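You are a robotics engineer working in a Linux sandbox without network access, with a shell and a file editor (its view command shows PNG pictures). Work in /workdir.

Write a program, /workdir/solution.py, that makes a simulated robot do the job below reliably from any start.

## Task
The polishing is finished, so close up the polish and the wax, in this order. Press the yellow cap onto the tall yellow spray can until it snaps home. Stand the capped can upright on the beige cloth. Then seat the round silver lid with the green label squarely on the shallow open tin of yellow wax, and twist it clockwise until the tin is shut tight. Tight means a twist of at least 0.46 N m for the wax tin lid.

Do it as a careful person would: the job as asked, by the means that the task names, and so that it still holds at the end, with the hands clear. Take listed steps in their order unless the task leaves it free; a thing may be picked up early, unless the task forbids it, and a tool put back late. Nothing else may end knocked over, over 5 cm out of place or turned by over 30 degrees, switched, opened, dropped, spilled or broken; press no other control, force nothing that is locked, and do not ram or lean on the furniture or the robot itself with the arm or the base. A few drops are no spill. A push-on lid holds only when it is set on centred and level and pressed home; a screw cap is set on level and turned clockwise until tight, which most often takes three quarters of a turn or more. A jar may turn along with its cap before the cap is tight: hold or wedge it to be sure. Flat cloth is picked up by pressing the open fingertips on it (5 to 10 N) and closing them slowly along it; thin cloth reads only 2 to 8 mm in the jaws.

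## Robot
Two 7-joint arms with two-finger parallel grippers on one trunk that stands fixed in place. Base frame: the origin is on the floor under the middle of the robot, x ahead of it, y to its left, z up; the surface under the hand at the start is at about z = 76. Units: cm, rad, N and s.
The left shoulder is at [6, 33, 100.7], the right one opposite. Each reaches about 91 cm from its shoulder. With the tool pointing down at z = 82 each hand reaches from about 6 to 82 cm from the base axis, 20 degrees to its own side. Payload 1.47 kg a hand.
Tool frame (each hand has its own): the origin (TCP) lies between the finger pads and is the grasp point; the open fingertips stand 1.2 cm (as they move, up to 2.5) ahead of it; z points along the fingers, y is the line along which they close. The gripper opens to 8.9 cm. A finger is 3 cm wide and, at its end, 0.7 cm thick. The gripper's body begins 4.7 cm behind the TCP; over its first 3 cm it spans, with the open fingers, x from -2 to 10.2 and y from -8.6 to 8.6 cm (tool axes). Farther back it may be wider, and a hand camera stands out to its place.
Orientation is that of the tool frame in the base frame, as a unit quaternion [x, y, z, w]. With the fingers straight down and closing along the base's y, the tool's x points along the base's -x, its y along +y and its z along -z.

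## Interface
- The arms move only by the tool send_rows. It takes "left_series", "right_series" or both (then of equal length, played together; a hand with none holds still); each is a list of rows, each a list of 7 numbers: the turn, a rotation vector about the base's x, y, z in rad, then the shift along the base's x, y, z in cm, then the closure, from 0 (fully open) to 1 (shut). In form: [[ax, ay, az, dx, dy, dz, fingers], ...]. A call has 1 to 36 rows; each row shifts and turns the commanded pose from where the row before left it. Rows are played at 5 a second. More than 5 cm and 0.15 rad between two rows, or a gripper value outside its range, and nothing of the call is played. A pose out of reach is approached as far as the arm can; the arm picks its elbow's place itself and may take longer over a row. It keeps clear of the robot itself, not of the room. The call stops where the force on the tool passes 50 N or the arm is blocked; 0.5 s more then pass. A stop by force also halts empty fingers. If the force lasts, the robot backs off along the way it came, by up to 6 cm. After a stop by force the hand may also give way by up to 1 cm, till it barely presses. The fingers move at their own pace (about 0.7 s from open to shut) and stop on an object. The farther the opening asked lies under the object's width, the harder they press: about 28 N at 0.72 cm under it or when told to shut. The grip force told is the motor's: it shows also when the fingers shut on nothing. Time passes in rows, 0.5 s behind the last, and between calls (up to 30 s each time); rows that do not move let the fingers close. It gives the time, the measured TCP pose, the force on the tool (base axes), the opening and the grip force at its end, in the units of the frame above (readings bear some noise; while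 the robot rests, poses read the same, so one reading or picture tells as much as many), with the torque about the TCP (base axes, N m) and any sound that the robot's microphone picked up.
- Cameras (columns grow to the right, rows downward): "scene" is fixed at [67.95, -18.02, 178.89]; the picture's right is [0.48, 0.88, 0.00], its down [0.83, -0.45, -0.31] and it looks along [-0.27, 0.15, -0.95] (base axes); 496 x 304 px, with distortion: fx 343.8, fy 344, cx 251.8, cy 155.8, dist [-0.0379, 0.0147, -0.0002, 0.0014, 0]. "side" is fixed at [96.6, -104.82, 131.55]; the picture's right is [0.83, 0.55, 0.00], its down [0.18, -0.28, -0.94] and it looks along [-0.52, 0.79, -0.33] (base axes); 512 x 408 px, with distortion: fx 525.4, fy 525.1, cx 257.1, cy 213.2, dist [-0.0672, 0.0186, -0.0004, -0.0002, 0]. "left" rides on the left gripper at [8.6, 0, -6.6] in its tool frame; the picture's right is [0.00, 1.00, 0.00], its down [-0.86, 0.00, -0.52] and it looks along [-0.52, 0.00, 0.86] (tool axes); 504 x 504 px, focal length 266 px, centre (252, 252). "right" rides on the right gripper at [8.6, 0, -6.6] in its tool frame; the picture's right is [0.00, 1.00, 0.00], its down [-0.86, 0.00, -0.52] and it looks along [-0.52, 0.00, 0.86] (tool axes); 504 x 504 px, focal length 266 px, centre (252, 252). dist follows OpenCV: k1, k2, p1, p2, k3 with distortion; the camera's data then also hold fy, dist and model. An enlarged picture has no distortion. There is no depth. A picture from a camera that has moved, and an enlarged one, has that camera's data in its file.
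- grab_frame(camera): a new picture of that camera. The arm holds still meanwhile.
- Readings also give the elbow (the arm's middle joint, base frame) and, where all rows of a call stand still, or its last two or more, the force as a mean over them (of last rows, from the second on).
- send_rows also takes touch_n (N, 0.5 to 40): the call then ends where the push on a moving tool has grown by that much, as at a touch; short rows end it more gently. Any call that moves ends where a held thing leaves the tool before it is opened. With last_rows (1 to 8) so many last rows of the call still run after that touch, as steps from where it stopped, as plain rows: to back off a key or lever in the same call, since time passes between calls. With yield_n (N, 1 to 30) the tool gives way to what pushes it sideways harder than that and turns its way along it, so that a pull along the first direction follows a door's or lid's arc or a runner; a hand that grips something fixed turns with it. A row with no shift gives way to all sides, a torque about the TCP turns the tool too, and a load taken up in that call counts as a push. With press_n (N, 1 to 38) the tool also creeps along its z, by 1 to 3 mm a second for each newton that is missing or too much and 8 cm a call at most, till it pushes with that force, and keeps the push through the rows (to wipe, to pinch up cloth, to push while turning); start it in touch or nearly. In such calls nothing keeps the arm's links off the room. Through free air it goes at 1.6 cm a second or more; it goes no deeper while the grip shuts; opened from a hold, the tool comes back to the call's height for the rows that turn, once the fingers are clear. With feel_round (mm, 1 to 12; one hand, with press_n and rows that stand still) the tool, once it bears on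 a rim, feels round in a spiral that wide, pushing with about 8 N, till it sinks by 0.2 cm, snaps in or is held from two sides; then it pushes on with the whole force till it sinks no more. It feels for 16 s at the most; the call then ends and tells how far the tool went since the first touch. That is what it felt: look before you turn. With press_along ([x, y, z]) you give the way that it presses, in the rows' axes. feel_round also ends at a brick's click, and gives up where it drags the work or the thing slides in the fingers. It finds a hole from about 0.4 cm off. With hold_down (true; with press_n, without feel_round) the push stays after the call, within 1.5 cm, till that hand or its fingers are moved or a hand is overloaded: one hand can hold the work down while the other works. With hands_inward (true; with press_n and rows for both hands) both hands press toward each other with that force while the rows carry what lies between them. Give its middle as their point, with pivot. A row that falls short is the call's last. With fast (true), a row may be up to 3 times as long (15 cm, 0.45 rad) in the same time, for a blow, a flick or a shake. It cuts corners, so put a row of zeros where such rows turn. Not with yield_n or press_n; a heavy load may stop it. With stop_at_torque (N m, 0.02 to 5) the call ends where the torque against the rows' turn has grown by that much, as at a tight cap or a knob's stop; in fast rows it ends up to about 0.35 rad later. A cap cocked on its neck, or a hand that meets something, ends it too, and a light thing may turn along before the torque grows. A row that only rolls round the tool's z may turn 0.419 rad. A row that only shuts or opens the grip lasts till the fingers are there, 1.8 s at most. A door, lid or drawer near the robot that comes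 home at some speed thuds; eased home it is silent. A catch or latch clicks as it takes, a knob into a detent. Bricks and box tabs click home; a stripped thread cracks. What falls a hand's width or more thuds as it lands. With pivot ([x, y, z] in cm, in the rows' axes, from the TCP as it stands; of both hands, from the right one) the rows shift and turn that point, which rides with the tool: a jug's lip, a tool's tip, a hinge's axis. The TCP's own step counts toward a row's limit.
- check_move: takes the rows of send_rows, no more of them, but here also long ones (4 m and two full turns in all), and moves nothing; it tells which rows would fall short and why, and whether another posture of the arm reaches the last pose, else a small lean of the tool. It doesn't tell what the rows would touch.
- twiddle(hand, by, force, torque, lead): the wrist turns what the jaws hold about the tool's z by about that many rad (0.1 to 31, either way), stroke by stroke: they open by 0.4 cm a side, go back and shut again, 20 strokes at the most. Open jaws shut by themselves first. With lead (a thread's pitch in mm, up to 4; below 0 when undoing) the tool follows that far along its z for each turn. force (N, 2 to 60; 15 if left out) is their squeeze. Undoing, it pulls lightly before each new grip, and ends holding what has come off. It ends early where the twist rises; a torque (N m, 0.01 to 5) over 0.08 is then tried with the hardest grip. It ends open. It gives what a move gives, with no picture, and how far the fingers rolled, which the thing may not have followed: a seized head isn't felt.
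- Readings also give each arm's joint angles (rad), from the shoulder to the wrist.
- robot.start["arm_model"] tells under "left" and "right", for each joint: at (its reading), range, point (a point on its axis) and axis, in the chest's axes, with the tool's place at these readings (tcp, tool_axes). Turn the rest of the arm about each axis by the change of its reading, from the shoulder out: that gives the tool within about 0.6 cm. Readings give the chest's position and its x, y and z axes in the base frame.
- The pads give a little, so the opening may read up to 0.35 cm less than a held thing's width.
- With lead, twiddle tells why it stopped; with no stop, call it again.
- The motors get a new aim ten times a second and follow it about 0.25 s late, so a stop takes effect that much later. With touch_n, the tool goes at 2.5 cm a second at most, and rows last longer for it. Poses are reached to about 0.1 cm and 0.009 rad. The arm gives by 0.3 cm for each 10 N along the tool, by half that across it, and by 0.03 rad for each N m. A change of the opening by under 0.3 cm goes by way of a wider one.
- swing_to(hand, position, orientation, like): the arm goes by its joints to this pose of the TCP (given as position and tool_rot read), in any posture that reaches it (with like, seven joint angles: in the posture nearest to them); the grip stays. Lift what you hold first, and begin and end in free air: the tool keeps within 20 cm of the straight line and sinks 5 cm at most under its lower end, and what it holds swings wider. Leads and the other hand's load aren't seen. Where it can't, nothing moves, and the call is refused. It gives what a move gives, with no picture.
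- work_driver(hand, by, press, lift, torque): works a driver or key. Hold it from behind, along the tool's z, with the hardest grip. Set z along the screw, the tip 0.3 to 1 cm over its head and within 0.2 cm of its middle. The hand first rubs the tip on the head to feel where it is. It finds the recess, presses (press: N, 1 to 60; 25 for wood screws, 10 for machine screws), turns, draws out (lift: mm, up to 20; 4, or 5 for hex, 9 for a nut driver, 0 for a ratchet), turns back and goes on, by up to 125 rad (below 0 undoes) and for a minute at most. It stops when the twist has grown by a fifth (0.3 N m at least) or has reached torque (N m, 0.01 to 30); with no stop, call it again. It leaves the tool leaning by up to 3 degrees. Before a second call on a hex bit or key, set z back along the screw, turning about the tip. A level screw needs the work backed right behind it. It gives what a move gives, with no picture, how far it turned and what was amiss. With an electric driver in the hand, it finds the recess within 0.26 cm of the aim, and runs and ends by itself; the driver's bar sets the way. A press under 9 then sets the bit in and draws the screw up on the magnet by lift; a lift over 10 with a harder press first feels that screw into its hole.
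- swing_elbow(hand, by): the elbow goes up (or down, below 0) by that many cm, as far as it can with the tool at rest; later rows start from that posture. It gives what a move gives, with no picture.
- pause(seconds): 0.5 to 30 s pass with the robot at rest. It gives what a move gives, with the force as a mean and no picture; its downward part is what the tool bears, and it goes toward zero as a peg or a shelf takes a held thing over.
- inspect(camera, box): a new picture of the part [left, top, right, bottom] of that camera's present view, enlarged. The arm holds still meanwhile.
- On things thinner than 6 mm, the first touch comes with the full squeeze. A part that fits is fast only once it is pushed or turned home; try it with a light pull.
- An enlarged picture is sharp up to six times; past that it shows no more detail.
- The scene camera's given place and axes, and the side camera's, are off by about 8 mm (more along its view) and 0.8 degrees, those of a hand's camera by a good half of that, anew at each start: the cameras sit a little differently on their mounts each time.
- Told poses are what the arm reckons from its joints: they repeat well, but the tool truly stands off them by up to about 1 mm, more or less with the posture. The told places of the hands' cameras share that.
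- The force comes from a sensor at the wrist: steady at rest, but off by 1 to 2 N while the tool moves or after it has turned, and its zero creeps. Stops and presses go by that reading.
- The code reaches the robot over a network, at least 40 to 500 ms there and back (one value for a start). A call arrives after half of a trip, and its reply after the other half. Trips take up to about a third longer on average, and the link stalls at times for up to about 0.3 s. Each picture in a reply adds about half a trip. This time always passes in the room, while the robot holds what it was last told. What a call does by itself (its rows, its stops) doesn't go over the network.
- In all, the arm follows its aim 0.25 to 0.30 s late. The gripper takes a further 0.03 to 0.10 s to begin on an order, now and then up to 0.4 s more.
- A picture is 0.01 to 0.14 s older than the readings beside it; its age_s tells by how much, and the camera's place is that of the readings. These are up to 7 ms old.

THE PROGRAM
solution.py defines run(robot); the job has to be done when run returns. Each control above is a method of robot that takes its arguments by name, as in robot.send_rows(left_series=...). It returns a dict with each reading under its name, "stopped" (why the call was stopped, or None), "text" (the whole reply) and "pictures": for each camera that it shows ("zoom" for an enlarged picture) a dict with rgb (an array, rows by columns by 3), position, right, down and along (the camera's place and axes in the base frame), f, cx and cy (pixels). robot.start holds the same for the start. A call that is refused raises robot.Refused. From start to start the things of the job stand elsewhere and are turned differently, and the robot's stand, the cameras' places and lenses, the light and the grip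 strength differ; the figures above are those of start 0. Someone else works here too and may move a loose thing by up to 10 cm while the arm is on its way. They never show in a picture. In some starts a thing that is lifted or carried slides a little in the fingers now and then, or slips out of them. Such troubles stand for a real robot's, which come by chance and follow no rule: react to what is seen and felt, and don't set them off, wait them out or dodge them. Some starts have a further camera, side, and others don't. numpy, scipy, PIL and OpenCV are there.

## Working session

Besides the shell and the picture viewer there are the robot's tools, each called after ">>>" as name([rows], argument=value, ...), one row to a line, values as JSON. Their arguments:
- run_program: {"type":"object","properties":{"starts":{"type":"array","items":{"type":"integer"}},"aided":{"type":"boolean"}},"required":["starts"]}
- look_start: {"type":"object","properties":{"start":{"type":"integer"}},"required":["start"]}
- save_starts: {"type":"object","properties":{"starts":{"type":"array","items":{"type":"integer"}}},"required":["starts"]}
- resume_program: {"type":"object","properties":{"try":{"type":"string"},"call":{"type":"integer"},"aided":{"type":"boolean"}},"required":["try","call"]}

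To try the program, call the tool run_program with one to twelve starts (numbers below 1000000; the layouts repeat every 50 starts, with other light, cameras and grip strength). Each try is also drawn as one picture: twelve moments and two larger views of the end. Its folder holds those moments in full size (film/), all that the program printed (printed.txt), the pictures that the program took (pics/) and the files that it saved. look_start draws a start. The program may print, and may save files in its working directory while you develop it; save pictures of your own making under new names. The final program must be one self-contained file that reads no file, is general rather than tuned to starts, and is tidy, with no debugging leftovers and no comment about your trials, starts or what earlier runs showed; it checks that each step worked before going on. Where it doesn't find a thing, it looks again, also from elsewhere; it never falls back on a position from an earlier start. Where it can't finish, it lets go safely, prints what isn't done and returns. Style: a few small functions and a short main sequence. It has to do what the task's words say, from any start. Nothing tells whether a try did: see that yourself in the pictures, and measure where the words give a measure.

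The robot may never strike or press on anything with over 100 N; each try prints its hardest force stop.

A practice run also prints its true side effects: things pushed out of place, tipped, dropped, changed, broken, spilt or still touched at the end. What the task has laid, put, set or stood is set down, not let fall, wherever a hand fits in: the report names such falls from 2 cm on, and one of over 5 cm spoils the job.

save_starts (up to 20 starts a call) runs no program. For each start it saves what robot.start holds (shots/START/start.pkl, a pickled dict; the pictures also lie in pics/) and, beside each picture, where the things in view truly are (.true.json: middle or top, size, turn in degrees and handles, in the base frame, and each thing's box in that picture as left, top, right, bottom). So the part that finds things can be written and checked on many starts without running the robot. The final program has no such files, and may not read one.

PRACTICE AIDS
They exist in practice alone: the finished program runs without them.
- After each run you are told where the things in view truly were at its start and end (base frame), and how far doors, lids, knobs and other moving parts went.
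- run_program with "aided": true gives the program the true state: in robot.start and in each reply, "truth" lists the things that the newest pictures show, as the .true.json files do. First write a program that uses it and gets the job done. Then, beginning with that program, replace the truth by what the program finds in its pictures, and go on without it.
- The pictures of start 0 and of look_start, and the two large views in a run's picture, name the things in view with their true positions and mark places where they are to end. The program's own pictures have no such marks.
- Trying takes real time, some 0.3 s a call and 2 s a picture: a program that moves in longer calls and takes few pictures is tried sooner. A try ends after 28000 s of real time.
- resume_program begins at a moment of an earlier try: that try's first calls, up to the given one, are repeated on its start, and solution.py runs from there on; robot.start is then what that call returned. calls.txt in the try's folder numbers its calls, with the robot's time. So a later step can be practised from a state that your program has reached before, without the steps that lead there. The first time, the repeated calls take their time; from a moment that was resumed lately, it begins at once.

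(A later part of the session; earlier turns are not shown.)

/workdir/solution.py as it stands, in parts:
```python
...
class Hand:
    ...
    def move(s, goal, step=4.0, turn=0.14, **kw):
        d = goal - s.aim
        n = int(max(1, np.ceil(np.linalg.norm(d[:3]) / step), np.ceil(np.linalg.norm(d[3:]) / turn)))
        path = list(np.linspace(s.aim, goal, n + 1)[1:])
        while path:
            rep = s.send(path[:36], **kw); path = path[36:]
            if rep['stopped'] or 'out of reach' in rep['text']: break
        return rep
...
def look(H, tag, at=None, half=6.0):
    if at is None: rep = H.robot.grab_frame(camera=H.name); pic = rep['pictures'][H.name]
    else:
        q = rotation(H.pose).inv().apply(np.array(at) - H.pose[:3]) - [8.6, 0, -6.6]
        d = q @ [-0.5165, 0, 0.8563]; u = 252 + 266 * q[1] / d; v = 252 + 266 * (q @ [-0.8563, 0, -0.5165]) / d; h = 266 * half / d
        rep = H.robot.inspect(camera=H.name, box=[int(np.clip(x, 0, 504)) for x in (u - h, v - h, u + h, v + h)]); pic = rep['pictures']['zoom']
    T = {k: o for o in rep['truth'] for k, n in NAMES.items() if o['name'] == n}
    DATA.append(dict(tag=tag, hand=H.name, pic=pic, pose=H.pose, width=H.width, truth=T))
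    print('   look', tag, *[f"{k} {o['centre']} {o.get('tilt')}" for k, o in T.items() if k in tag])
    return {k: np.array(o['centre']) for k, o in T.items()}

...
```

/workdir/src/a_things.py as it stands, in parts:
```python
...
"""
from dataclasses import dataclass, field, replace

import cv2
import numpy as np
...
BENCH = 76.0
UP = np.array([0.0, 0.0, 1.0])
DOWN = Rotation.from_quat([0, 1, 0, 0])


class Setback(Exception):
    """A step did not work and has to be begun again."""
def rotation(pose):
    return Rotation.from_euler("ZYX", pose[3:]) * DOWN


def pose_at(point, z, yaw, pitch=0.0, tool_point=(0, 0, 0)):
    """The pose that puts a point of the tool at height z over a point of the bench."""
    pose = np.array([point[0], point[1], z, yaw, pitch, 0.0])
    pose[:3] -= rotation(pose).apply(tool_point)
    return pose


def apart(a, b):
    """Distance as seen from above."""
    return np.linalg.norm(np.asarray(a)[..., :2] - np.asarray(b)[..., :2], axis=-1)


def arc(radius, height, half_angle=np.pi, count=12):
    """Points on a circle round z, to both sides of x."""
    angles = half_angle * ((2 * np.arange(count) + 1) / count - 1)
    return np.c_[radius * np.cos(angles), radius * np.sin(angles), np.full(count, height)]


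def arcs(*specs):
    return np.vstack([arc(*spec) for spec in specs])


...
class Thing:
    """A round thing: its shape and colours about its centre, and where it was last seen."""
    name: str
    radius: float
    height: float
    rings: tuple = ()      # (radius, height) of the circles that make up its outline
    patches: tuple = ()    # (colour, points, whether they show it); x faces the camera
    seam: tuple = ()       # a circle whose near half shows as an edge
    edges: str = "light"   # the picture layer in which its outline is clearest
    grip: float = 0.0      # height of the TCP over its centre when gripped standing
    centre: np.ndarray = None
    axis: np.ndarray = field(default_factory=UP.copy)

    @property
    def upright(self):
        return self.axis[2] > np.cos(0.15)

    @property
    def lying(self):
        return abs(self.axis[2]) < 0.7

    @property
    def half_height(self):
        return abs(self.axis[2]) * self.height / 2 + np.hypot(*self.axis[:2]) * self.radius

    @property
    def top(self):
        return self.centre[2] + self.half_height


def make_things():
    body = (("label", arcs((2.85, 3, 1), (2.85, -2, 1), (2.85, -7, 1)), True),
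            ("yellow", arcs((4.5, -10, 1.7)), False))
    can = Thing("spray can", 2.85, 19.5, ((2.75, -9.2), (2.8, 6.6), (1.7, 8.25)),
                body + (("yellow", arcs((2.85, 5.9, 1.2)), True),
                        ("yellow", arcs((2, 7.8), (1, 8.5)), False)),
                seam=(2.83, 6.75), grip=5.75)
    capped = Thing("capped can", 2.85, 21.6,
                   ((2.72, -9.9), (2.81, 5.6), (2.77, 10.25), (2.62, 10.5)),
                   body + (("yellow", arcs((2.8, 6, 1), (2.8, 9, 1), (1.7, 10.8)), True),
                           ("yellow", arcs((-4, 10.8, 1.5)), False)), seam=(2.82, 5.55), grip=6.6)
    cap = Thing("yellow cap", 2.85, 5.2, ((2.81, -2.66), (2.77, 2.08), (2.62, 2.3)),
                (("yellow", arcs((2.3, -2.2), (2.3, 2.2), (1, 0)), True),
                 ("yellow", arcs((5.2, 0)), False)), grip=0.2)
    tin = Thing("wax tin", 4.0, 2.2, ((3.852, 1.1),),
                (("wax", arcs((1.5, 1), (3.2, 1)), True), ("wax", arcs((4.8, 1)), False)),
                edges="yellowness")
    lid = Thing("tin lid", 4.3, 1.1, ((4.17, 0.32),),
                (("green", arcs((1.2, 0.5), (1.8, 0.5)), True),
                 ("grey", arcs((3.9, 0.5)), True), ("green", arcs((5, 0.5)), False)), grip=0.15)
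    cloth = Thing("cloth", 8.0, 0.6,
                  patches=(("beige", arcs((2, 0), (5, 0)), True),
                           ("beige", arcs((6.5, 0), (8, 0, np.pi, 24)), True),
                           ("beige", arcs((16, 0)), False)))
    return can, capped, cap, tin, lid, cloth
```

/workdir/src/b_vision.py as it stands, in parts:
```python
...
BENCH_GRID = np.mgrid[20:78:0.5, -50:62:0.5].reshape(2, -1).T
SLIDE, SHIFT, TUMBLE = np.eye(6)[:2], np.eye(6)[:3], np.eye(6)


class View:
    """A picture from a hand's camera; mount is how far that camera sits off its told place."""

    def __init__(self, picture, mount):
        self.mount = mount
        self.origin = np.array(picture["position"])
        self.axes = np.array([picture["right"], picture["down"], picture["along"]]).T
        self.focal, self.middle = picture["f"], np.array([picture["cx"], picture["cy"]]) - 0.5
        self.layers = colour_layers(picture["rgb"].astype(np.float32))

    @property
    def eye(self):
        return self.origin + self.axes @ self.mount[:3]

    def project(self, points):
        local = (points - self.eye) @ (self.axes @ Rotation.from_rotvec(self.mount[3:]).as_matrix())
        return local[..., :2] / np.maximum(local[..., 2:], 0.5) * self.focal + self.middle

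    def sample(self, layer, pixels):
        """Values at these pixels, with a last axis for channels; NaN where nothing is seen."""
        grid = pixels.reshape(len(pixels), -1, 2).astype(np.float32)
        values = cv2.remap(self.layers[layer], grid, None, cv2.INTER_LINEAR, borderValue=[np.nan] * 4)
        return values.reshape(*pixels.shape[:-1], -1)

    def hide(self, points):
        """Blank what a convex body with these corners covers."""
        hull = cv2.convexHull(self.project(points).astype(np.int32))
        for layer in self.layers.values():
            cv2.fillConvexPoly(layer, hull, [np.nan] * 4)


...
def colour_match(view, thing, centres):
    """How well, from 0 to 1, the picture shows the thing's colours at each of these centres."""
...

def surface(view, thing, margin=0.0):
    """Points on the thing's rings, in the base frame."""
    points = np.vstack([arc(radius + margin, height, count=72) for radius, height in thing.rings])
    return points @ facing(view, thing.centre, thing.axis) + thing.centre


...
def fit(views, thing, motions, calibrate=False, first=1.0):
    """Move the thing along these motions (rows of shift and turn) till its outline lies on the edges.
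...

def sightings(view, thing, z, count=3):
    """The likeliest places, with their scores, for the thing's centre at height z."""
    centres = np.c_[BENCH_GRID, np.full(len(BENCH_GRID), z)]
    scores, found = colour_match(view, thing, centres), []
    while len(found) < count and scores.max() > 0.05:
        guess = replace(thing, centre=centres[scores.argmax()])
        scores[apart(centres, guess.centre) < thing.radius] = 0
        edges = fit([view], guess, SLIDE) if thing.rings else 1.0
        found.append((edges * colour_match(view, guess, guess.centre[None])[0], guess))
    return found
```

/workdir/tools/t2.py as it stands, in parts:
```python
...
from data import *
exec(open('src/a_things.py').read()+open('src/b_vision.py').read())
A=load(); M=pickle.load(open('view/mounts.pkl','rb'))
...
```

```bash
cd /workdir && python3 - <<'E'
s=open('src/a_things.py').read()
s=s.replace('''DOWN = Rotation.from_quat([0, 1, 0, 0])
''','''DOWN = Rotation.from_quat([0, 1, 0, 0])
SLIDE, SHIFT, TUMBLE = np.eye(6)[[0, 1, 5]], np.eye(6)[:3], np.eye(6)   # ways a thing may move
''')
s=s.replace('''    centre: np.ndarray = None
''','''    perches: tuple = (0,)  # heights over the bench at which to look for it
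    centre: np.ndarray = None
''')
s=s.replace('''    @property
    def half_height''','''    @property
    def motions(self):
        return SHIFT if len(self.perches) > 1 else SLIDE

    @property
    def half_height''')
s=s.replace('False)), grip=0.15)','False)),\n                grip=0.15, perches=(0, 2, 4.5, 7))')
open('src/a_things.py','w').write(s)
s=open('src/b_vision.py').read()
s=s.replace("SLIDE, SHIFT, TUMBLE = np.eye(6)[:2], np.eye(6)[:3], np.eye(6)\n","SEEN = 0.2   # the least score that counts as having seen a thing\n")
s=s[:s.index('def sightings')]+'''def rate(views, thing, motions, **options):
    """Fit a copy of the thing; gives its score by edges and colours, and the copy."""
    guess = replace(thing)
    edges = fit(views, guess, motions, **options) if thing.rings else 1.0
    return edges * np.mean([colour_match(view, guess, guess.centre[None]) for view in views]), guess


def best(rated):
    return max(rated, key=lambda pair: pair[0], default=(0.0, None))


def sightings(view, thing, axes=(UP,)):
    """Rated guesses at where the thing rests with its axis along one of these."""
    found = []
    for guess, perch in product([replace(thing, axis=axis) for axis in axes], thing.perches):
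        centres = np.c_[BENCH_GRID, np.full(len(BENCH_GRID), BENCH + perch + guess.half_height)]
        scores = colour_match(view, guess, centres)
        for _ in range(3):
            if scores.max() > 0.1:
                guess.centre = centres[scores.argmax()]
                scores[apart(centres, guess.centre) < thing.radius] = 0
                found.append(rate([view], guess, thing.motions))
    return found


'''
open('src/b_vision.py','w').write(s)
s=open('src/a_things.py').read()
s=s.replace("field, replace\n","field, replace\nfrom itertools import product\n")
open('src/a_things.py','w').write(s)
E
cat > src/c_hand.py <<'E'
# ---------------------------------------------------------------- moving

CAMERA = np.array([8.6, 0.0, -6.6])   # in the tool frame
OPEN = 8.9
TRAVEL_Z = 101.5                      # the fingers pass over the standing can


def finger_points(width, side):
    """Points on one finger at this opening, in the tool frame."""
    tip = 2.5 - 1.3 * (width / OPEN) ** 2
    section = ((0, tip), (0.9, tip), (1.1, -1.5), (1.8, -2.7), (2.6, -3.9), (4.2, -4.7), (0, -4.7))
    return np.array([(x, side * (width / 2 + y), z) for x in (-1.5, 0, 1.5) for y, z in section])


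def hand_points(width):
    """Points on the fingers, the gripper's body, the camera and the wrist, in the tool frame."""
    body = product((-3, 3), np.linspace(-1, 1, 7) * (width / 2 + 4.2), (-5.5, -9))
    camera = product((5, 7.5, 10.2), (-2.5, 0, 2.5), (-6.3, -11))
    wrist = arcs(*[(4.5, z) for z in range(-28, -9, 4)])
    return np.vstack([finger_points(width, 1), finger_points(width, -1), *body, *camera, wrist])


def clearance(poses, width, things):
    """The least gap between the hand at any of these poses and the things."""
    shape = hand_points(width)
    points = np.vstack([rotation(pose).apply(shape) + pose[:3] for pose in poses])
    return min((np.maximum(apart(points, thing.centre) - thing.radius, points[:, 2] - thing.top).min()
                for thing in things), default=np.inf)


class Hand:
    """One arm with its gripper, its camera and what it holds."""

    def __init__(self, robot, name, sounds):
        self.robot, self.name, self.sounds = robot, name, sounds
        self.side = 1 if name == "left" else -1
        self.shoulder = np.array([6.0, 33.0 * self.side])
        self.home = pose_at((33, 8 + 42 * self.side), 110, 0.7 * self.side)
        self.closure, self.held, self.grasp = 0.0, None, None
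        self.mount, self.calibrated, self.camera_offsets = np.zeros(6), False, []
        self.read(robot.start)
        self.aim = self.pose.copy()

    def read(self, reply):
        angles = (Rotation.from_quat(reply[f"{self.name}_tool_rot"]) * DOWN.inv()).as_euler("ZYX")
        angles[0] = self.wrap(angles[0])
        self.pose = np.r_[reply[f"{self.name}_position"], angles]
        self.force = np.array(reply[f"{self.name}_contact_force"])
        self.torque = np.array(reply[f"{self.name}_wrist_torque"])
        self.width = reply[f"{self.name}_gripper_width"]
        self.sounds += re.findall(r"\b(snap|pop|crack)", "".join(re.findall("heard:.*", reply["text"])))

    def wrap(self, yaw):
        """The same yaw within the turn that this wrist can make."""
        return self.side * ((self.side * yaw + 0.5) % (2 * np.pi) - 0.5)

    def within_reach(self, pose):
        """The pose, drawn in toward the shoulder if it lies too far out."""
        limit = np.sqrt(69.5 ** 2 - (pose[2] - 79.5) ** 2)
        share = min(1.0, limit / apart(pose, self.shoulder))
        return np.r_[self.shoulder + share * (pose[:2] - self.shoulder), pose[2:]]

    def series(self, poses):
        rows = [[*(rotation(b) * rotation(a).inv()).as_rotvec(), *(b - a)[:3], self.closure]
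                for a, b in zip([self.aim, *poses], poses)]
        return {f"{self.name}_series": np.array(rows).tolist()}

    def arrived(self, reply, goal):
        """Take in the reply to a move, and keep track of what is held."""
        self.read(reply)
        short = np.abs(self.pose - goal) > np.repeat([0.12, 0.012], 3)
        self.aim = np.array(self.pose if reply["stopped"] or short.any() else goal)
        if self.held:
            thing = self.held
            offset, thing.axis = rotation(self.pose).apply(self.grasp)
            thing.centre = self.pose[:3] + offset
            if "left the tool" in (reply["stopped"] or "") or self.width < 2 * thing.radius - 0.9:
                self.held = None
                raise Setback(f"the {thing.name} slipped out of the fingers")

    def send(self, poses, **options):
        """Play these poses; tells whether an awaited touch ended the move."""
        reply = self.robot.send_rows(**self.series(poses), **options)
        self.arrived(reply, poses[-1])
        if reply["stopped"] and not options:
            raise Setback(f"the {self.name} arm was stopped: {reply['stopped']}")
        if "out of reach" in reply["text"] and np.abs(self.pose - poses[-1]).max() > 0.5:
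            raise Setback(f"the {self.name} arm fell short")
        return bool(reply["stopped"])

    def move(self, goal, step=4.0, turn=0.14, **options):
        change = goal - self.aim
        count = int(max(np.linalg.norm(change[:3]) / step, np.abs(change[3:]).sum() / turn)) + 1
        path = np.linspace(self.aim, goal, count + 1)[1:]
        return any(self.send(path[first:first + 36], **options) for first in range(0, count, 36))

    def to_height(self, z, step=2.0, **options):
        return self.move(np.r_[self.aim[:2], z, self.aim[3:]], step, **options)

    def lower(self, z, touch_n):
        """Go down slowly; tells whether something was touched on the way."""
        return self.to_height(z, 0.3, touch_n=touch_n)

    def rise(self):
        if self.aim[2] < TRAVEL_Z - 0.3:
            self.move(self.within_reach(np.r_[self.aim[:2], TRAVEL_Z, self.aim[3:]]), 2.5)

    def travel(self, goal):
        """Go to a pose, over the top of everything unless it is close by."""
        if apart(goal, self.aim) > 2 or np.abs(goal - self.aim)[3:].max() > 0.2:
            self.rise()
            self.move(self.within_reach(np.r_[goal[:2], max(goal[2], TRAVEL_Z), goal[3:]]))
        if np.abs(goal - self.aim).max() > 0.01:
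            self.move(goal, 2.5)

    def jaws(self, closure):
        self.closure, self.held = closure, None
        self.send([self.aim])

    def hold(self, thing):
        """Note how the thing sits between the fingers."""
        self.grasp = rotation(self.pose).inv().apply([thing.centre - self.pose[:3], thing.axis]) * [1, 0, 1]
        self.grasp[1] /= np.linalg.norm(self.grasp[1])
        self.held = thing

    def view_of(self, picture):
        """The told places of camera and tool disagree a little; go by the tool's."""
        view = View(picture, self.mount)
        self.camera_offsets.append(view.origin - self.pose[:3] - rotation(self.pose).apply(CAMERA))
        view.origin = view.origin - np.mean(self.camera_offsets, axis=0)
        return view

    def blank_fingers(self, view):
        for side in (-1, 1):
            view.hide(rotation(self.pose).apply(finger_points(self.width, side)) + self.pose[:3])
        return view

    def look(self):
        """A picture without the fingers and what they hold."""
        view = self.view_of(self.robot.grab_frame(camera=self.name)["pictures"][self.name])
        if self.held:
            self.check_grasp(view)
            view.hide(surface(view, replace(self.held, rings=self.held.bounds)))
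        return self.blank_fingers(view)

    def look_closely(self, thing):
        """An enlarged picture of where the thing is expected."""
        size = np.hypot(thing.radius, thing.height / 2) if thing.lying else thing.radius
        around = arcs((size + 2, thing.half_height + 1), (size + 2, -thing.half_height)) + thing.centre
        local = (rotation(self.pose).inv().apply(around - self.pose[:3]) - CAMERA) @ CAMERA_AXES.T
        pixels = np.clip(252 + 266 * local[:, :2] / local[:, 2:], 20, 484)
        box = [int(edge) for edge in (*pixels.min(0) - 8, *pixels.max(0) + 8)]
        return self.blank_fingers(self.view_of(self.robot.inspect(camera=self.name, box=box)["pictures"]["zoom"]))

    def check_grasp(self, view):
        """See whether the held thing has slid or swung between the pads."""
        thing = self.held
        x, y, z = rotation(self.pose).as_matrix().T
        motions = np.array([[*x, 0, 0, 0], [*z, 0, 0, 0], [0, 0, 0, *y]])
        guesses = [replace(thing, centre=thing.centre + 0.7 * (a * x + b * z))
                   for a, b in product((-1, 0, 1), repeat=2)]
        slid = [(fit([view], guess, motions[:2], first=0.6), guess) for guess in map(replace, guesses)]
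        swung = [(fit([view], guess, motions, first=0.6) - 0.1, guess) for guess in guesses]
        score, guess = best(slid + swung)
        if score > 0.3:
            thing.centre, thing.axis = guess.centre, guess.axis
            self.hold(thing)


E
python3 - <<'E'
s=open('/workdir/src/c_hand.py').read()
s=s.replace("OPEN = 8.9","CAMERA_AXES = np.array([[0, 1, 0], [-0.86, 0, -0.52], [-0.52, 0, 0.86]])\nOPEN = 8.9")
open('/workdir/src/c_hand.py','w').write(s)
s=open('/workdir/src/a_things.py').read()
s=s.replace("from dataclasses","import re\nfrom dataclasses")
s=s.replace('''    @property
    def top''','''    @property
    def bounds(self):
        """Rings of a cylinder that encloses it with a little room."""
        return tuple((self.radius + 0.15, end * self.height / 2) for end in (-1, 1))

    @property
    def top''')
open('/workdir/src/a_things.py','w').write(s)
s=open('/workdir/src/b_vision.py').read()
s=s.replace("def surface(view, thing, margin=0.0):","def surface(view, thing):").replace("radius + margin","radius")
open('/workdir/src/b_vision.py','w').write(s)
E
cat > /workdir/src/d_job.py <<'E'
# ---------------------------------------------------------------- finding, picking and placing

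POSTURES = {"left": [0.7, -0.7, -0.6, 2.1, -0.4, 1.7, -2.4], "right": [0.6, -0.6, -0.5, 2.1, -0.3, 1.6, -1.8]}
SURVEY = ((38, -25), (38, -8), (38, 10), (38, 26), (38, 44))
FURTHER_SURVEY = ((54, 40), (28, 32), (54, 18), (28, -2), (56, -8), (56, -32))
CIRCUIT = ((0.3, (-3, 0, 5)), (1.6, (2, 6, 0)), (3.1, (-4, 0, 0)), (4.4, (2, -6, 0)))   # yaw, tool point
FALLEN = tuple(arc(1, 0))   # axes of a thing on its side
CLUTTER_Z = BENCH + 5       # how high unknown things on the bench are taken to be
LEAN = 0.34                 # how far the hand can lean to its camera's side near the bench


class Bench:
    """The two hands and what they know of the things on the bench."""

    def __init__(self, robot):
        self.robot, self.sounds, self.overviews = robot, [], []
        self.hands = self.right, self.left = [Hand(robot, name, self.sounds) for name in ("right", "left")]
        self.open_can, self.capped_can, self.cap, self.tin, self.lid, self.cloth = make_things()
        self.stand = Thing("lid's stand", 4.3, 0.0)

    @property
    def capped(self):
        return [sound for sound in self.sounds if sound != "crack"][-1:] == ["snap"]

    def obstacles(self, *but):
        polish = [self.capped_can] if self.capped else [self.open_can, self.cap]
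        return [thing for thing in (*polish, self.tin, self.lid, self.stand)
                if thing.centre is not None and thing not in but]

    def use(self, hand):
        """Get the other hand out of this one's way."""
        other = self.left if hand is self.right else self.right
        if apart(other.aim, other.home) > 1:
            other.travel(other.home)
        return hand

    def hand_for(self, point):
        return self.use(self.right if apart(point, self.right.shoulder) < 64 or point[1] < 10 else self.left)

    def tour(self, places):
        """Pictures from high over these places, taken as they are asked for."""
        for place in places:
            hand = self.hand_for(place)
            hand.travel(hand.within_reach(pose_at(place, 111, 0.2 * hand.side)))
            yield hand.look()

    def examine(self, thing, guess, axes):
        """Look at a likely place from all sides; tells whether the thing is there, and notes how it rests."""
        hand, views = self.hand_for(guess.centre), []
        for yaw, tool_point in CIRCUIT:
            hand.travel(hand.within_reach(pose_at(guess.centre, TRAVEL_Z + 1, yaw * hand.side, 0, tool_point)))
            views.append(hand.look_closely(guess))
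        if not hand.calibrated:
            score, guess = rate(views, guess, thing.motions, calibrate=True, first=2.0)
            hand.calibrated = score > SEEN
            hand.mount *= hand.calibrated
        rested = best(rate(views, guess.turned(axis), thing.motions) for axis in axes)
        score, tumbled = rate(views, rested[1], TUMBLE)
        score, guess = best([rested, (0.85 * score, tumbled)])
        if score > SEEN:
            thing.centre, thing.axis = guess.centre, guess.axis
        return score > SEEN

    def find(self, thing):
        """Find the thing: first where it was last seen, then all over the bench."""
        fallen = FALLEN if thing.height > thing.radius else ()
        last = [] if thing.centre is None else [thing.centre[:2] - (5, 0)]
        for view in self.tour([*last, *SURVEY, *FURTHER_SURVEY]):
            score, guess = best((score, guess) for score, guess in sightings(view, thing, (UP, *fallen))
                                if not self.taken(guess.centre, thing))
            if score > SEEN and self.examine(thing, guess, (UP, -UP, *fallen) if thing is self.cap else [guess.axis]):
                return
        raise Setback(f"the {thing.name} is nowhere to be seen")

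    def taken(self, centre, thing):
        return any(np.linalg.norm(centre - other.centre) < 0.8 for other in self.obstacles(thing))

    def spot(self, view, thing):
        """Bring the thing's place up to date from one picture; tells whether it is seen."""
        score, guess = rate([view], thing, thing.motions, first=0.6)
        if score < 1.5 * SEEN or not thing.rings:
            nearby = [(rating - 0.1, other) for rating, other in sightings(view, thing, [thing.axis])
                      if apart(other.centre, thing.centre) < 14]
            score, guess = best([(score, guess), *nearby])
        if score > SEEN:
            thing.centre, thing.axis = guess.centre, guess.axis
        return score > SEEN

    def clear_yaw(self, hand, poses_at, *but):
        """A handy yaw at which the open hand is clear of the things at all of poses_at(yaw)."""
        yaws = hand.side * np.arange(0.2, 5.3, 0.1)
        gaps = np.array([clearance(poses_at(yaw), OPEN, self.obstacles(*but)) for yaw in yaws])
        return yaws[np.argmax(np.minimum(gaps, 1.5) - 0.05 * np.abs(yaws - 0.8 * hand.side))]

    def grip_pose(self, hand, thing):
        """From above; at a slant if the thing has to be turned up afterwards."""
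        if thing.lying:
            yaw = hand.wrap(np.arctan2(-thing.axis[1], -thing.axis[0]))
            return pose_at(thing.centre, thing.centre[2] + 0.3, yaw, -LEAN)
        z, pitch = max(thing.centre[2] + thing.grip, BENCH + 1.5), -LEAN * (thing.axis[2] < 0)
        yaw = self.clear_yaw(hand, lambda yaw: [pose_at(thing.centre, z, yaw, pitch)], thing,
                             *[other for other in self.obstacles() if apart(other.centre, thing.centre) < 2])
        return pose_at(thing.centre, z, yaw, pitch)

    def pick(self, hand, thing):
        self.use(hand).jaws(0)
        for _ in range(4):
            grip, before = self.grip_pose(hand, thing), thing.centre
            hand.travel(np.r_[grip[:2], thing.top + 3, grip[3:]])
            if not self.spot(hand.look(), thing):
                break
            if apart(before, thing.centre) < 0.6:
                hand.move(np.r_[grip[:2] + (thing.centre - before)[:2], thing.top + 2.2, grip[3:]])
                if hand.lower(grip[2], 4) and hand.pose[2] > grip[2] + 0.3:
                    raise Setback(f"the fingers met something on the way round the {thing.name}")
                hand.jaws(1)
                if abs(hand.width - 2 * thing.radius) > 0.5:
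                    raise Setback(f"the fingers missed the {thing.name}")
                return hand.hold(thing)
        raise Setback(f"the {thing.name} is not where it was")

    def bare(self, spots, radius):
        """For each spot, the number of overviews that show nothing but bench this far round it."""
        disc = arcs((radius, BENCH, np.pi, 24), (0.65 * radius, BENCH), (0.3 * radius, BENCH))
        points = np.c_[spots, np.zeros(len(spots))][:, None] + disc
        return sum((view.sample("bare", view.project(points)) > 0.5).all(axis=(1, 2)) for view in self.overviews)

    def headroom(self, thing, place):
        """The height of the highest thing on the straight way to a place."""
        way = np.linspace(thing.centre[:2], place[:2], 40)
        unseen = (self.bare(way, thing.radius + 0.5) == 0) & (apart(way, thing.centre) > 3 * thing.radius)
        tops = [other.top for other in self.obstacles(thing)
                if apart(way, other.centre).min() < other.radius + thing.radius + 2.5]
        return max([CLUTTER_Z if unseen.any() else BENCH, *tops])

    def carry(self, hand, place, yaw, foot_z=BENCH):
        """Lift the held thing clear of what is on the way, and bring it over a place, turned upright."""
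        thing = hand.held
        foot_z = max(foot_z, self.headroom(thing, place) + 2)
        goal = placing_pose(hand, place, foot_z, yaw)
        start = np.r_[hand.aim[:2], max(goal[2], hand.aim[2]), hand.aim[3:]]
        while clearance(np.linspace(start, goal, 25), hand.width, self.obstacles(thing)) < 1:
            goal[2] += 1
            start[2] = max(start[2], goal[2])
        hand.move(start, 1.5)
        hand.move(goal, 2.0, 0.1)

    def carry_over(self, hand, target, yaw_for, foot_z):
        """Carry the held thing over a target, following the target if it has been moved."""
        for turn in (0, 0, 0, 0, 0):
            before, yaw = target.centre, yaw_for()
            self.carry(hand, before, yaw, foot_z)
            if self.spot(hand.look(), target):
                if apart(before, target.centre) < 1.0:
                    return yaw
                continue
            for turn in (1.6, 3.2):
                self.carry(hand, before, hand.wrap(yaw + turn * hand.side), foot_z + 3)
                if self.spot(hand.look(), target):
                    break
            else:
                break
        raise Setback(f"the {target.name} is not where it was")

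    def touch_down(self, hand, place, foot_z, yaw, touch_n):
        """Lower the held thing till it bears on something, which is expected at foot_z."""
        goal = placing_pose(hand, place, foot_z, yaw)
        hand.move(np.r_[goal[:2], hand.aim[2], goal[3:]], 1.0)
        if not hand.lower(goal[2] - 1.0, touch_n):
            raise Setback(f"nothing was felt under the {hand.held.name}")
        if hand.pose[2] > goal[2] + 1.5:
            raise Setback(f"the {hand.held.name} met something too high up")

    def free_spot(self, hand):
        """A near patch of bare bench for the held thing that the right hand reaches too."""
        thing, spots = hand.held, BENCH_GRID[(BENCH_GRID % 1 == 0).all(1)]
        room = thing.radius + (1.5 if thing.upright else 5)
        good = self.bare(spots, room) >= 2
        good &= np.maximum(apart(spots, hand.shoulder), apart(spots, self.right.shoulder)) < 62
        cost = apart(spots, thing.centre)
        for other in self.obstacles(thing):
            gap = apart(spots, other.centre) - other.radius - room
            good &= gap > 1.5
            cost += 3 * np.maximum(0, room - gap)
        if not good.any():
            raise Setback(f"there is no free place for the {thing.name}")
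        return spots[good][cost[good].argmin()]

    def put_down(self, hand):
        """Stand the held thing on a free patch of the bench."""
        spot = self.free_spot(hand)
        yaw = self.clear_yaw(hand, lambda yaw: [placing_pose(hand, spot, BENCH, yaw)], hand.held)
        self.carry(hand, spot, yaw)
        hand.look()
        self.touch_down(hand, spot, BENCH, yaw, 5)
        hand.jaws(0)
        hand.rise()

    def make_ready(self, thing):
        """Find the thing, and see that it stands upright within reach of the right hand."""
        for _ in range(4):
            self.find(thing)
            hand = self.hand_for(thing.centre)
            if hand is self.right and thing.axis[2] > 0.9:
                return
            self.pick(hand, thing)
            self.put_down(hand)
        raise Setback(f"the {thing.name} could not be stood up")


def placing_pose(hand, place, foot_z, yaw):
    """The pose that has the held thing over a place, as near upright as the hand may lean."""
    offset, axis = hand.grasp
    pitch = np.clip(np.arctan2(axis[0], -axis[2]), -LEAN, np.pi / 2 - LEAN)
    return pose_at(place, foot_z + hand.held.height / 2, yaw, pitch, offset)


E
cat > /workdir/src/e_steps.py <<'E'
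# ---------------------------------------------------------------- the steps

CAP_SEAT = BENCH + 16.4   # height of the cap's rim when it is home
LID_SEAT = BENCH + 1.75   # height of the lid's rim where its thread begins
TIGHT = 0.6               # N m; the 0.46 asked for, and what the wrists may be off by
STROKE = 0.7              # rad


def survey(bench):
    """Look the bench over, and calibrate the right camera on the tin."""
    for hand in bench.hands:
        hand.arrived(bench.robot.swing_to(hand=hand.name, position=hand.home[:3].tolist(), like=POSTURES[hand.name],
                                          orientation=rotation(hand.home).as_quat().tolist()), hand.home)
    bench.overviews = list(bench.tour(SURVEY[::-1]))
    for thing in (bench.tin, bench.lid, bench.cap, bench.open_can):
        score, guess = best(pair for view in bench.overviews for pair in sightings(view, thing))
        thing.centre = guess.centre if score > SEEN else None
    bench.find(bench.tin)
    bench.find(bench.lid)
    bench.stand.height = bench.lid.top - bench.lid.height - BENCH
    bench.stand.centre = np.r_[bench.lid.centre[:2], BENCH + bench.stand.height / 2]


def cap_the_can(bench):
    hand, can, cap = bench.right, bench.open_can, bench.cap
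    bench.make_ready(can)
    bench.make_ready(cap)
    bench.pick(hand, cap)
    yaw = bench.carry_over(hand, can, lambda: -0.8, can.top + 2)
    bench.capped_can.centre = np.r_[can.centre[:2], BENCH + bench.capped_can.height / 2]
    bench.touch_down(hand, can.centre, CAP_SEAT, yaw, 4)
    hand.jaws(0)
    hand.travel(pose_at(can.centre, cap.top + 4, yaw))
    hand.jaws(1)
    for force in (20, 28):
        if not bench.capped and hand.lower(CAP_SEAT + cap.height + 1.5, 3):
            hand.send([hand.aim] * 12, press_n=force)
            hand.to_height(TRAVEL_Z + 0.5, 0.5)
    hand.jaws(0)
    if not bench.capped:
        raise Setback("the cap did not snap home")


def find_cloth(bench):
    cloth, hand = bench.cloth, bench.right
    last = [] if cloth.centre is None else [cloth.centre]
    for view in bench.tour([*last, *FURTHER_SURVEY[::-1], *SURVEY]):
        score, guess = best(pair for pair in sightings(view, cloth) if apart(pair[1].centre, hand.shoulder) < 75)
        if score > 0.8:
            cloth.centre = guess.centre
            return
    raise Setback("the cloth is nowhere to be seen")


def stand_can_on_cloth(bench):
    hand, can, cloth = bench.right, bench.capped_can, bench.cloth
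    find_cloth(bench)
    bench.make_ready(can)
    bench.pick(hand, can)
    yaw = bench.carry_over(hand, cloth, lambda: -0.8, CLUTTER_Z)
    bench.touch_down(hand, cloth.centre, BENCH + 0.3, yaw, 9)
    hand.jaws(0)
    bench.find(can)
    if not can.upright or apart(can.centre, cloth.centre) > 3:
        raise Setback("the can does not stand on the cloth")


def is_seated(bench):
    lid = bench.lid
    return lid.axis[2] > np.cos(0.04) and abs(lid.centre[2] - lid.height / 2 - LID_SEAT + 0.1) < 0.33


def seat_the_lid(bench):
    """Set the lid on the tin and run it down its thread as far as the fingers have room."""
    hand, lid, tin = bench.right, bench.lid, bench.tin

    def room_to_turn(yaw):
        turns = np.arange(0, 2.45, 0.1)
        gaps = [clearance([pose_at(tin.centre, LID_SEAT + 0.6, yaw - turn)], OPEN, bench.obstacles(lid, tin))
                for turn in turns]
        return 0.1 * np.cumprod(np.array(gaps) > 0.0).sum() - 0.1

    bench.find(tin)
    bench.make_ready(lid)
    bench.pick(hand, lid)
    yaw = bench.carry_over(hand, tin, lambda: max(np.arange(-0.3, -3.4, -0.2), key=room_to_turn), tin.top + 8)
    bench.touch_down(hand, tin.centre, LID_SEAT, yaw, 3)
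    hand.send([hand.aim] * 6, press_n=7)
    hand.move(hand.aim - [0, 0, 0, room_to_turn(yaw), 0, 0], turn=0.1, press_n=7)
    hand.jaws(0)
    bench.find(lid)
    if not is_seated(bench):
        raise Setback("the lid does not sit squarely on the tin")


def fingertip_pose(hand, centre, angle, z, radius=3.7):
    """The shut fingers, leaning outward, with their tip on the lid's top on this hand's side."""
    place = centre[:2] + hand.side * radius * np.array([-np.sin(angle), np.cos(angle)])
    return pose_at(place, z, hand.side * 1.5 * np.pi + angle, -LEAN, (1.4, 0, 2.5))


def move_fingertips(bench, path, **options):
    """Move both hands through (angle, z, radius) round the lid; gives the twist that they feel about it."""
    centre = bench.lid.centre
    poses = {hand: [fingertip_pose(hand, centre, *point) for point in path] for hand in bench.hands}
    reply = bench.robot.send_rows(**bench.right.series(poses[bench.right]), **bench.left.series(poses[bench.left]),
                                  **options)
    for hand in bench.hands:
        hand.arrived(reply, poses[hand][-1])
    if reply["stopped"] or "out of reach" in reply["text"]:
        raise Setback("the hands were held up at the lid")
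    return sum(np.cross(hand.pose[:3] - centre, hand.force)[2] / 100 + hand.torque[2] for hand in bench.hands)


def twist_once(bench, start):
    """Press on the lid, which pins the tin to the bench, and turn it clockwise; gives the twist reached."""
    z, press = bench.lid.top + 0.5, dict(press_n=28, press_along=[0, 0, -1])
    move_fingertips(bench, np.linspace((start, z + 5), (start, z), 6))
    zero = move_fingertips(bench, [(start, z)] * 3)
    move_fingertips(bench, [(start, z)] * 10, **press)
    for angle in np.linspace(start, start - STROKE, 8)[1:]:
        twist = move_fingertips(bench, [(angle + 0.05, z)] + [(angle, z)] * 3, **press)
        if twist - zero > TIGHT + 0.05:
            break
    zero = move_fingertips(bench, [*np.linspace((angle, z), (angle, z + 1.5), 5), *[(angle, z + 1.5)] * 3])
    move_fingertips(bench, np.linspace((angle, z + 2, 3.7), (start, z + 6, 6), 8))
    return twist - zero


def tighten_the_lid(bench):
    lid = bench.lid

    def room(start):
        poses = [fingertip_pose(hand, lid.centre, start - turn, lid.top)
                 for hand in bench.hands for turn in np.linspace(0, STROKE, 5)]
        return min(clearance(poses, 0, bench.obstacles(lid, bench.tin)), 1.0) - 0.2 * abs(start - STROKE / 2)

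    start = max(np.linspace(-0.05, 0.75, 9), key=room)
    for hand in bench.hands:
        hand.jaws(1)
        hand.travel(fingertip_pose(hand, lid.centre, start, TRAVEL_Z - 2, 9))
    move_fingertips(bench, np.linspace((start, TRAVEL_Z - 2, 6), (start, lid.top + 6.5, 6), 8))
    for _ in range(9):
        before = lid.centre
        if not bench.spot(bench.right.look(), lid) or apart(before, lid.centre) > 1.5:
            raise Setback("the tin is not where it was")
        lid.centre[2] = before[2]
        if twist_once(bench, start) > TIGHT:
            move_fingertips(bench, np.linspace((start, lid.top + 7, 6), (start, TRAVEL_Z - 2, 7), 8))
            return
    raise Setback("the lid does not get tight")


def let_go(bench):
    """Put down what is held and take the hands clear."""
    for hand in bench.hands:
        if hand.held:
            bench.put_down(hand)
        if hand.width > 0.5:
            hand.jaws(0)
        hand.rise()
    for hand in bench.hands:
        hand.travel(hand.home)
        hand.jaws(0)


def run(robot):
    bench = Bench(robot)
    steps = [survey, cap_the_can, stand_can_on_cloth, seat_the_lid, tighten_the_lid, let_go]
    for _ in range(3):
        try:
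            while steps:
                steps[0](bench)
                steps.pop(0)
            return
        except (Setback, robot.Refused) as setback:
            print(f"{steps[0].__name__}: {setback}")
            if steps[0] is not let_go:
                steps.insert(0, let_go)
    print("Not done:", ", ".join(step.__name__.replace("_", " ") for step in steps))
E
cd /workdir && python3 - <<'E'
s=open('/workdir/src/a_things.py').read()
s=s.replace('''        return self.centre[2] + self.half_height
''','''        return self.centre[2] + self.half_height

    def turned(self, axis):
        """A copy that rests on the same surface with its axis another way."""
        other = replace(self, axis=axis)
        other.centre = self.centre + (other.half_height - self.half_height) * UP
        return other
''')
open('/workdir/src/a_things.py','w').write(s)
E
cat > src/z_dev.py <<'E'


# ======================= development harness
import pickle, traceback, functools
np.set_printoptions(suppress=True, precision=2, linewidth=200)
NAMES = {'spray can': 'furniture polish can', 'capped can': 'furniture polish can', 'yellow cap': 'lid', 'wax tin': 'wax tin', 'tin lid': 'wax tin lid', 'cloth': 'polishing cloth'}
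TRUTH, DATA = {}, []
class Spy:
    def __init__(s, robot): s.r, s.start, s.Refused, s.t = robot, robot.start, robot.Refused, 0
    def __getattr__(s, name):
        def call(**kw):
            rep = getattr(s.r, name)(**kw)
            TRUTH.update({o['name']: o for o in rep.get('truth') or []})
            if name in ('send_rows', 'swing_to', 'pause', 'swing_elbow'):
                extra = [l[:170].split('; the commanded')[0] for l in rep['text'].split('\n') if not l.startswith(('left_', 'right_', 'chest', 'time_s', 'left joints', 'right joints', 'stops so far'))]
                for n in ('right', 'left'):
                    if n + '_series' in kw or kw.get('hand') == n:
                        a = (Rotation.from_quat(rep[n + '_tool_rot']) * DOWN.inv()).as_euler('ZYX')
                        print('  ', n[0], rep['time_s'], np.r_[rep[n + '_position'], a], 'f', np.array(rep[n + '_contact_force']), 't', np.array(rep[n + '_wrist_torque']), 'w', rep[n + '_gripper_width'], rep[n + '_grasp_force'],
                              *[f'{k}={v}' for k, v in kw.items() if k.endswith(('_n', 'round'))], 'q', np.array(rep[n + '_joint angles']), *extra)
            return rep
        return call
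def describe(t):
    if t is None or t.centre is None: return 'none'
    o = TRUTH.get(NAMES.get(t.name)); s = f"{t.name} {t.centre} tilt {np.degrees(np.arccos(np.clip(t.axis[2], -1, 1))):.1f}"
    if t.axis[2] < 0.99: s += f' {t.axis}'
    return s + (f" ERR {t.centre - o['centre']} true tilt {o.get('tilt')}" if o else '')
def traced(owner, name, show):
    f = owner[name] if isinstance(owner, dict) else getattr(owner, name)
    @functools.wraps(f)
    def g(*a, **k):
        r = f(*a, **k); print('#', name, show(r, *a)); return r
    if isinstance(owner, dict): owner[name] = g
    else: setattr(owner, name, g)
LAST = [0]
_best = best
def best(rated):
    r = _best(rated); LAST[0] = round(float(r[0]), 2); return r
_view_of = Hand.view_of
def view_of(self, picture):
    v = _view_of(self, picture)
    DATA.append(dict(tag=traceback.extract_stack()[-3].name, hand=self.name, pic=dict(picture, position=v.origin), pose=self.pose.copy(), width=self.width, mount=self.mount, truth=dict(TRUTH), held=self.held and (self.held.name, self.held.centre, self.held.axis)))
    return v
Hand.view_of = view_of
traced(Bench, 'examine', lambda r, b, t, g, *a: f'p{len(DATA) - 1} {r} {LAST} {describe(t if r else g)}')
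traced(Bench, 'spot', lambda r, b, v, t: f'p{len(DATA) - 1} {r} {LAST} {describe(t)}')
traced(Bench, 'free_spot', lambda r, *a: r)
traced(Hand, 'check_grasp', lambda r, h, v: f'p{len(DATA) - 1} {LAST} {h.grasp.ravel()} {describe(h.held)}')
traced(globals(), 'move_fingertips', lambda r, *a: f"{r:.2f} " + (f"tin {TRUTH['wax tin']['yaw']} lid {TRUTH['wax tin lid']['yaw']}" if TRUTH else ''))
traced(globals(), 'twist_once', lambda r, *a: f'{r:.2f}')
traced(globals(), 'find_cloth', lambda r, b: f'p{len(DATA) - 1} {LAST} {describe(b.cloth)}')
traced(globals(), 'survey', lambda r, b: f'{describe(b.cap)}; {describe(b.open_can)} mount {b.right.mount}')
_run = run
def run(robot):
    try: (globals().get('experiment') or _run)(Spy(robot))
    except Exception: print('# CRASH', traceback.format_exc())
    pickle.dump(DATA, open('data.pkl', 'wb'))
    print(' ' * 3000)
E
cat > tools/build.sh <<'E'
#!/bin/bash
# build.sh final | dev [extra files]
cd /workdir; m=$1; shift
if [ $m = final ]; then cat src/[a-e]_*.py > solution.py; else cat src/[a-e]_*.py src/z_dev.py "$@" > solution.py; fi
python3 -c "import solution" && wc -l solution.py
E
bash tools/build.sh dev
```

```text
931 solution.py
```

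>>> run_program(starts=[0,9], aided=true)

```text
start 0: the program ran to its end; ended at 504 s after 241 calls; force stops 0; side effects: polish/cap on the floor; picture: runs/011_start0/film.png
truly, at the start (base frame, cm): furniture polish can middle [41.1, 25.5, 85.7], turned 59.0 degrees; polishing cloth middle [61.6, -32.0, 76.8], its own corners [[55.5, -19.0, 76.1], [63.4, -34.1, 76.1], [65.8, -44.9, 76.1], [75.4, -30.9, 76.1]], 70% lying open; wax tin middle [42.7, -7.7, 77.1], turned 123.0 degrees; wax tin lid middle [45.0, 3.0, 83.5], turned -90.0 degrees; lid middle [41.0, -25.0, 78.6], turned -90.0 degrees; maple test block middle [45.0, 3.0, 79.5], turned -90.0 degrees; cross screwdriver middle [59.5, -3.0, 77.5], turned -86.0 degrees
truly, at the end (base frame, cm): furniture polish can middle [36.7, 21.7, 85.7], turned 55.0 degrees; polishing cloth middle [61.6, -32.0, 76.8], its own corners [[55.5, -19.0, 76.1], [63.4, -34.1, 76.1], [65.8, -44.9, 76.1], [75.4, -30.9, 76.1]], 70% lying open; wax tin middle [42.7, -7.7, 77.1], turned 123.0 degrees; guitar end jack plug middle [75.0, -28.0, 76.7], turned 179.0 degrees; penlight battery middle [69.0, -11.5, 78.5], turned -90.0 degrees; guitar neck middle [63.9, -55.7, 78.7], turned -90.0 degrees; amp end jack plug middle [82.0, -28.0, 76.7], turned 178.0 degrees

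start 9: the program ran to its end; ended at 346 s after 200 calls; force stops 0; side effects: polish is still touched; polish/cap is still touched; picture: runs/011_start9/film.png
truly, at the start (base frame, cm): furniture polish can middle [36.8, 26.5, 85.7], turned -36.0 degrees; polishing cloth middle [61.6, -27.0, 76.8], its own corners [[55.5, -14.0, 76.1], [63.4, -29.1, 76.1], [65.8, -39.9, 76.1], [75.4, -25.9, 76.1]], 70% lying open; wax tin middle [37.0, -6.8, 77.1], turned -14.0 degrees; wax tin lid middle [45.0, 8.0, 83.5], turned -90.0 degrees; lid middle [41.0, -20.0, 78.6], turned -90.0 degrees; maple test block middle [45.0, 8.0, 79.5], turned -90.0 degrees
truly, at the end (base frame, cm): furniture polish can middle [63.1, -27.9, 85.9], turned -37.0 degrees; polishing cloth middle [61.7, -27.0, 76.5], its own corners [[55.6, -13.9, 76.1], [63.1, -29.2, 76.0], [65.9, -40.0, 76.1], [75.4, -25.9, 76.2]], 70% lying open; wax tin middle [37.0, -6.8, 77.1], turned -14.0 degrees; lid middle [63.1, -27.8, 95.2], turned -91.0 degrees; guitar end jack plug middle [75.0, -23.0, 76.7], turned 179.0 degrees; amp end jack plug middle [82.0, -23.0, 76.7], turned 178.0 degrees; penlight battery middle [69.0, -6.5, 78.5], turned -90.0 degrees; guitar neck middle [63.9, -50.7, 78.7], turned -90.0 degrees; cross screwdriver middle [59.5, 2.0, 77.5], turned -86.0 degrees; red test probe middle [77.5, -0.5, 76.5], turned -90.0 degrees; spare pickup middle [65.5, 7.0, 76.8], turned -90.0 degrees; wax tin lid middle [45.0, 8.0, 83.5], turned -90.0 degrees; guitar lead middle [100.7, -23.6, 76.3]; maple test block middle [45.0, 8.0, 79.5], turned -90.0 degrees; plush towel middle [63.1, -67.4, 76.6], its own corners [[31.2, -46.9, 76.5], [31.2, -87.1, 76.5], [94.9,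 -87.8, 76.4], [94.8, -47.5, 76.4]], 100% lying open
truly, parts that move: first tuning key turns from 0 (shut) to 360 (open) degrees: 0 at the start, 0 to 0 on the way, 0 at the end; second tuning key turns from 0 (shut) to 360 (open) degrees: 0 at the start, 0 to 0 on the way, 0 at the end; third tuning key turns from 0 (shut) to 360 (open) degrees: 0 at the start, 0 to 0 on the way, 0 at the end; fourth tuning key turns from 0 (shut) to 360 (open) degrees: -0 at the start, -0 to -0 on the way, -0 at the end
```

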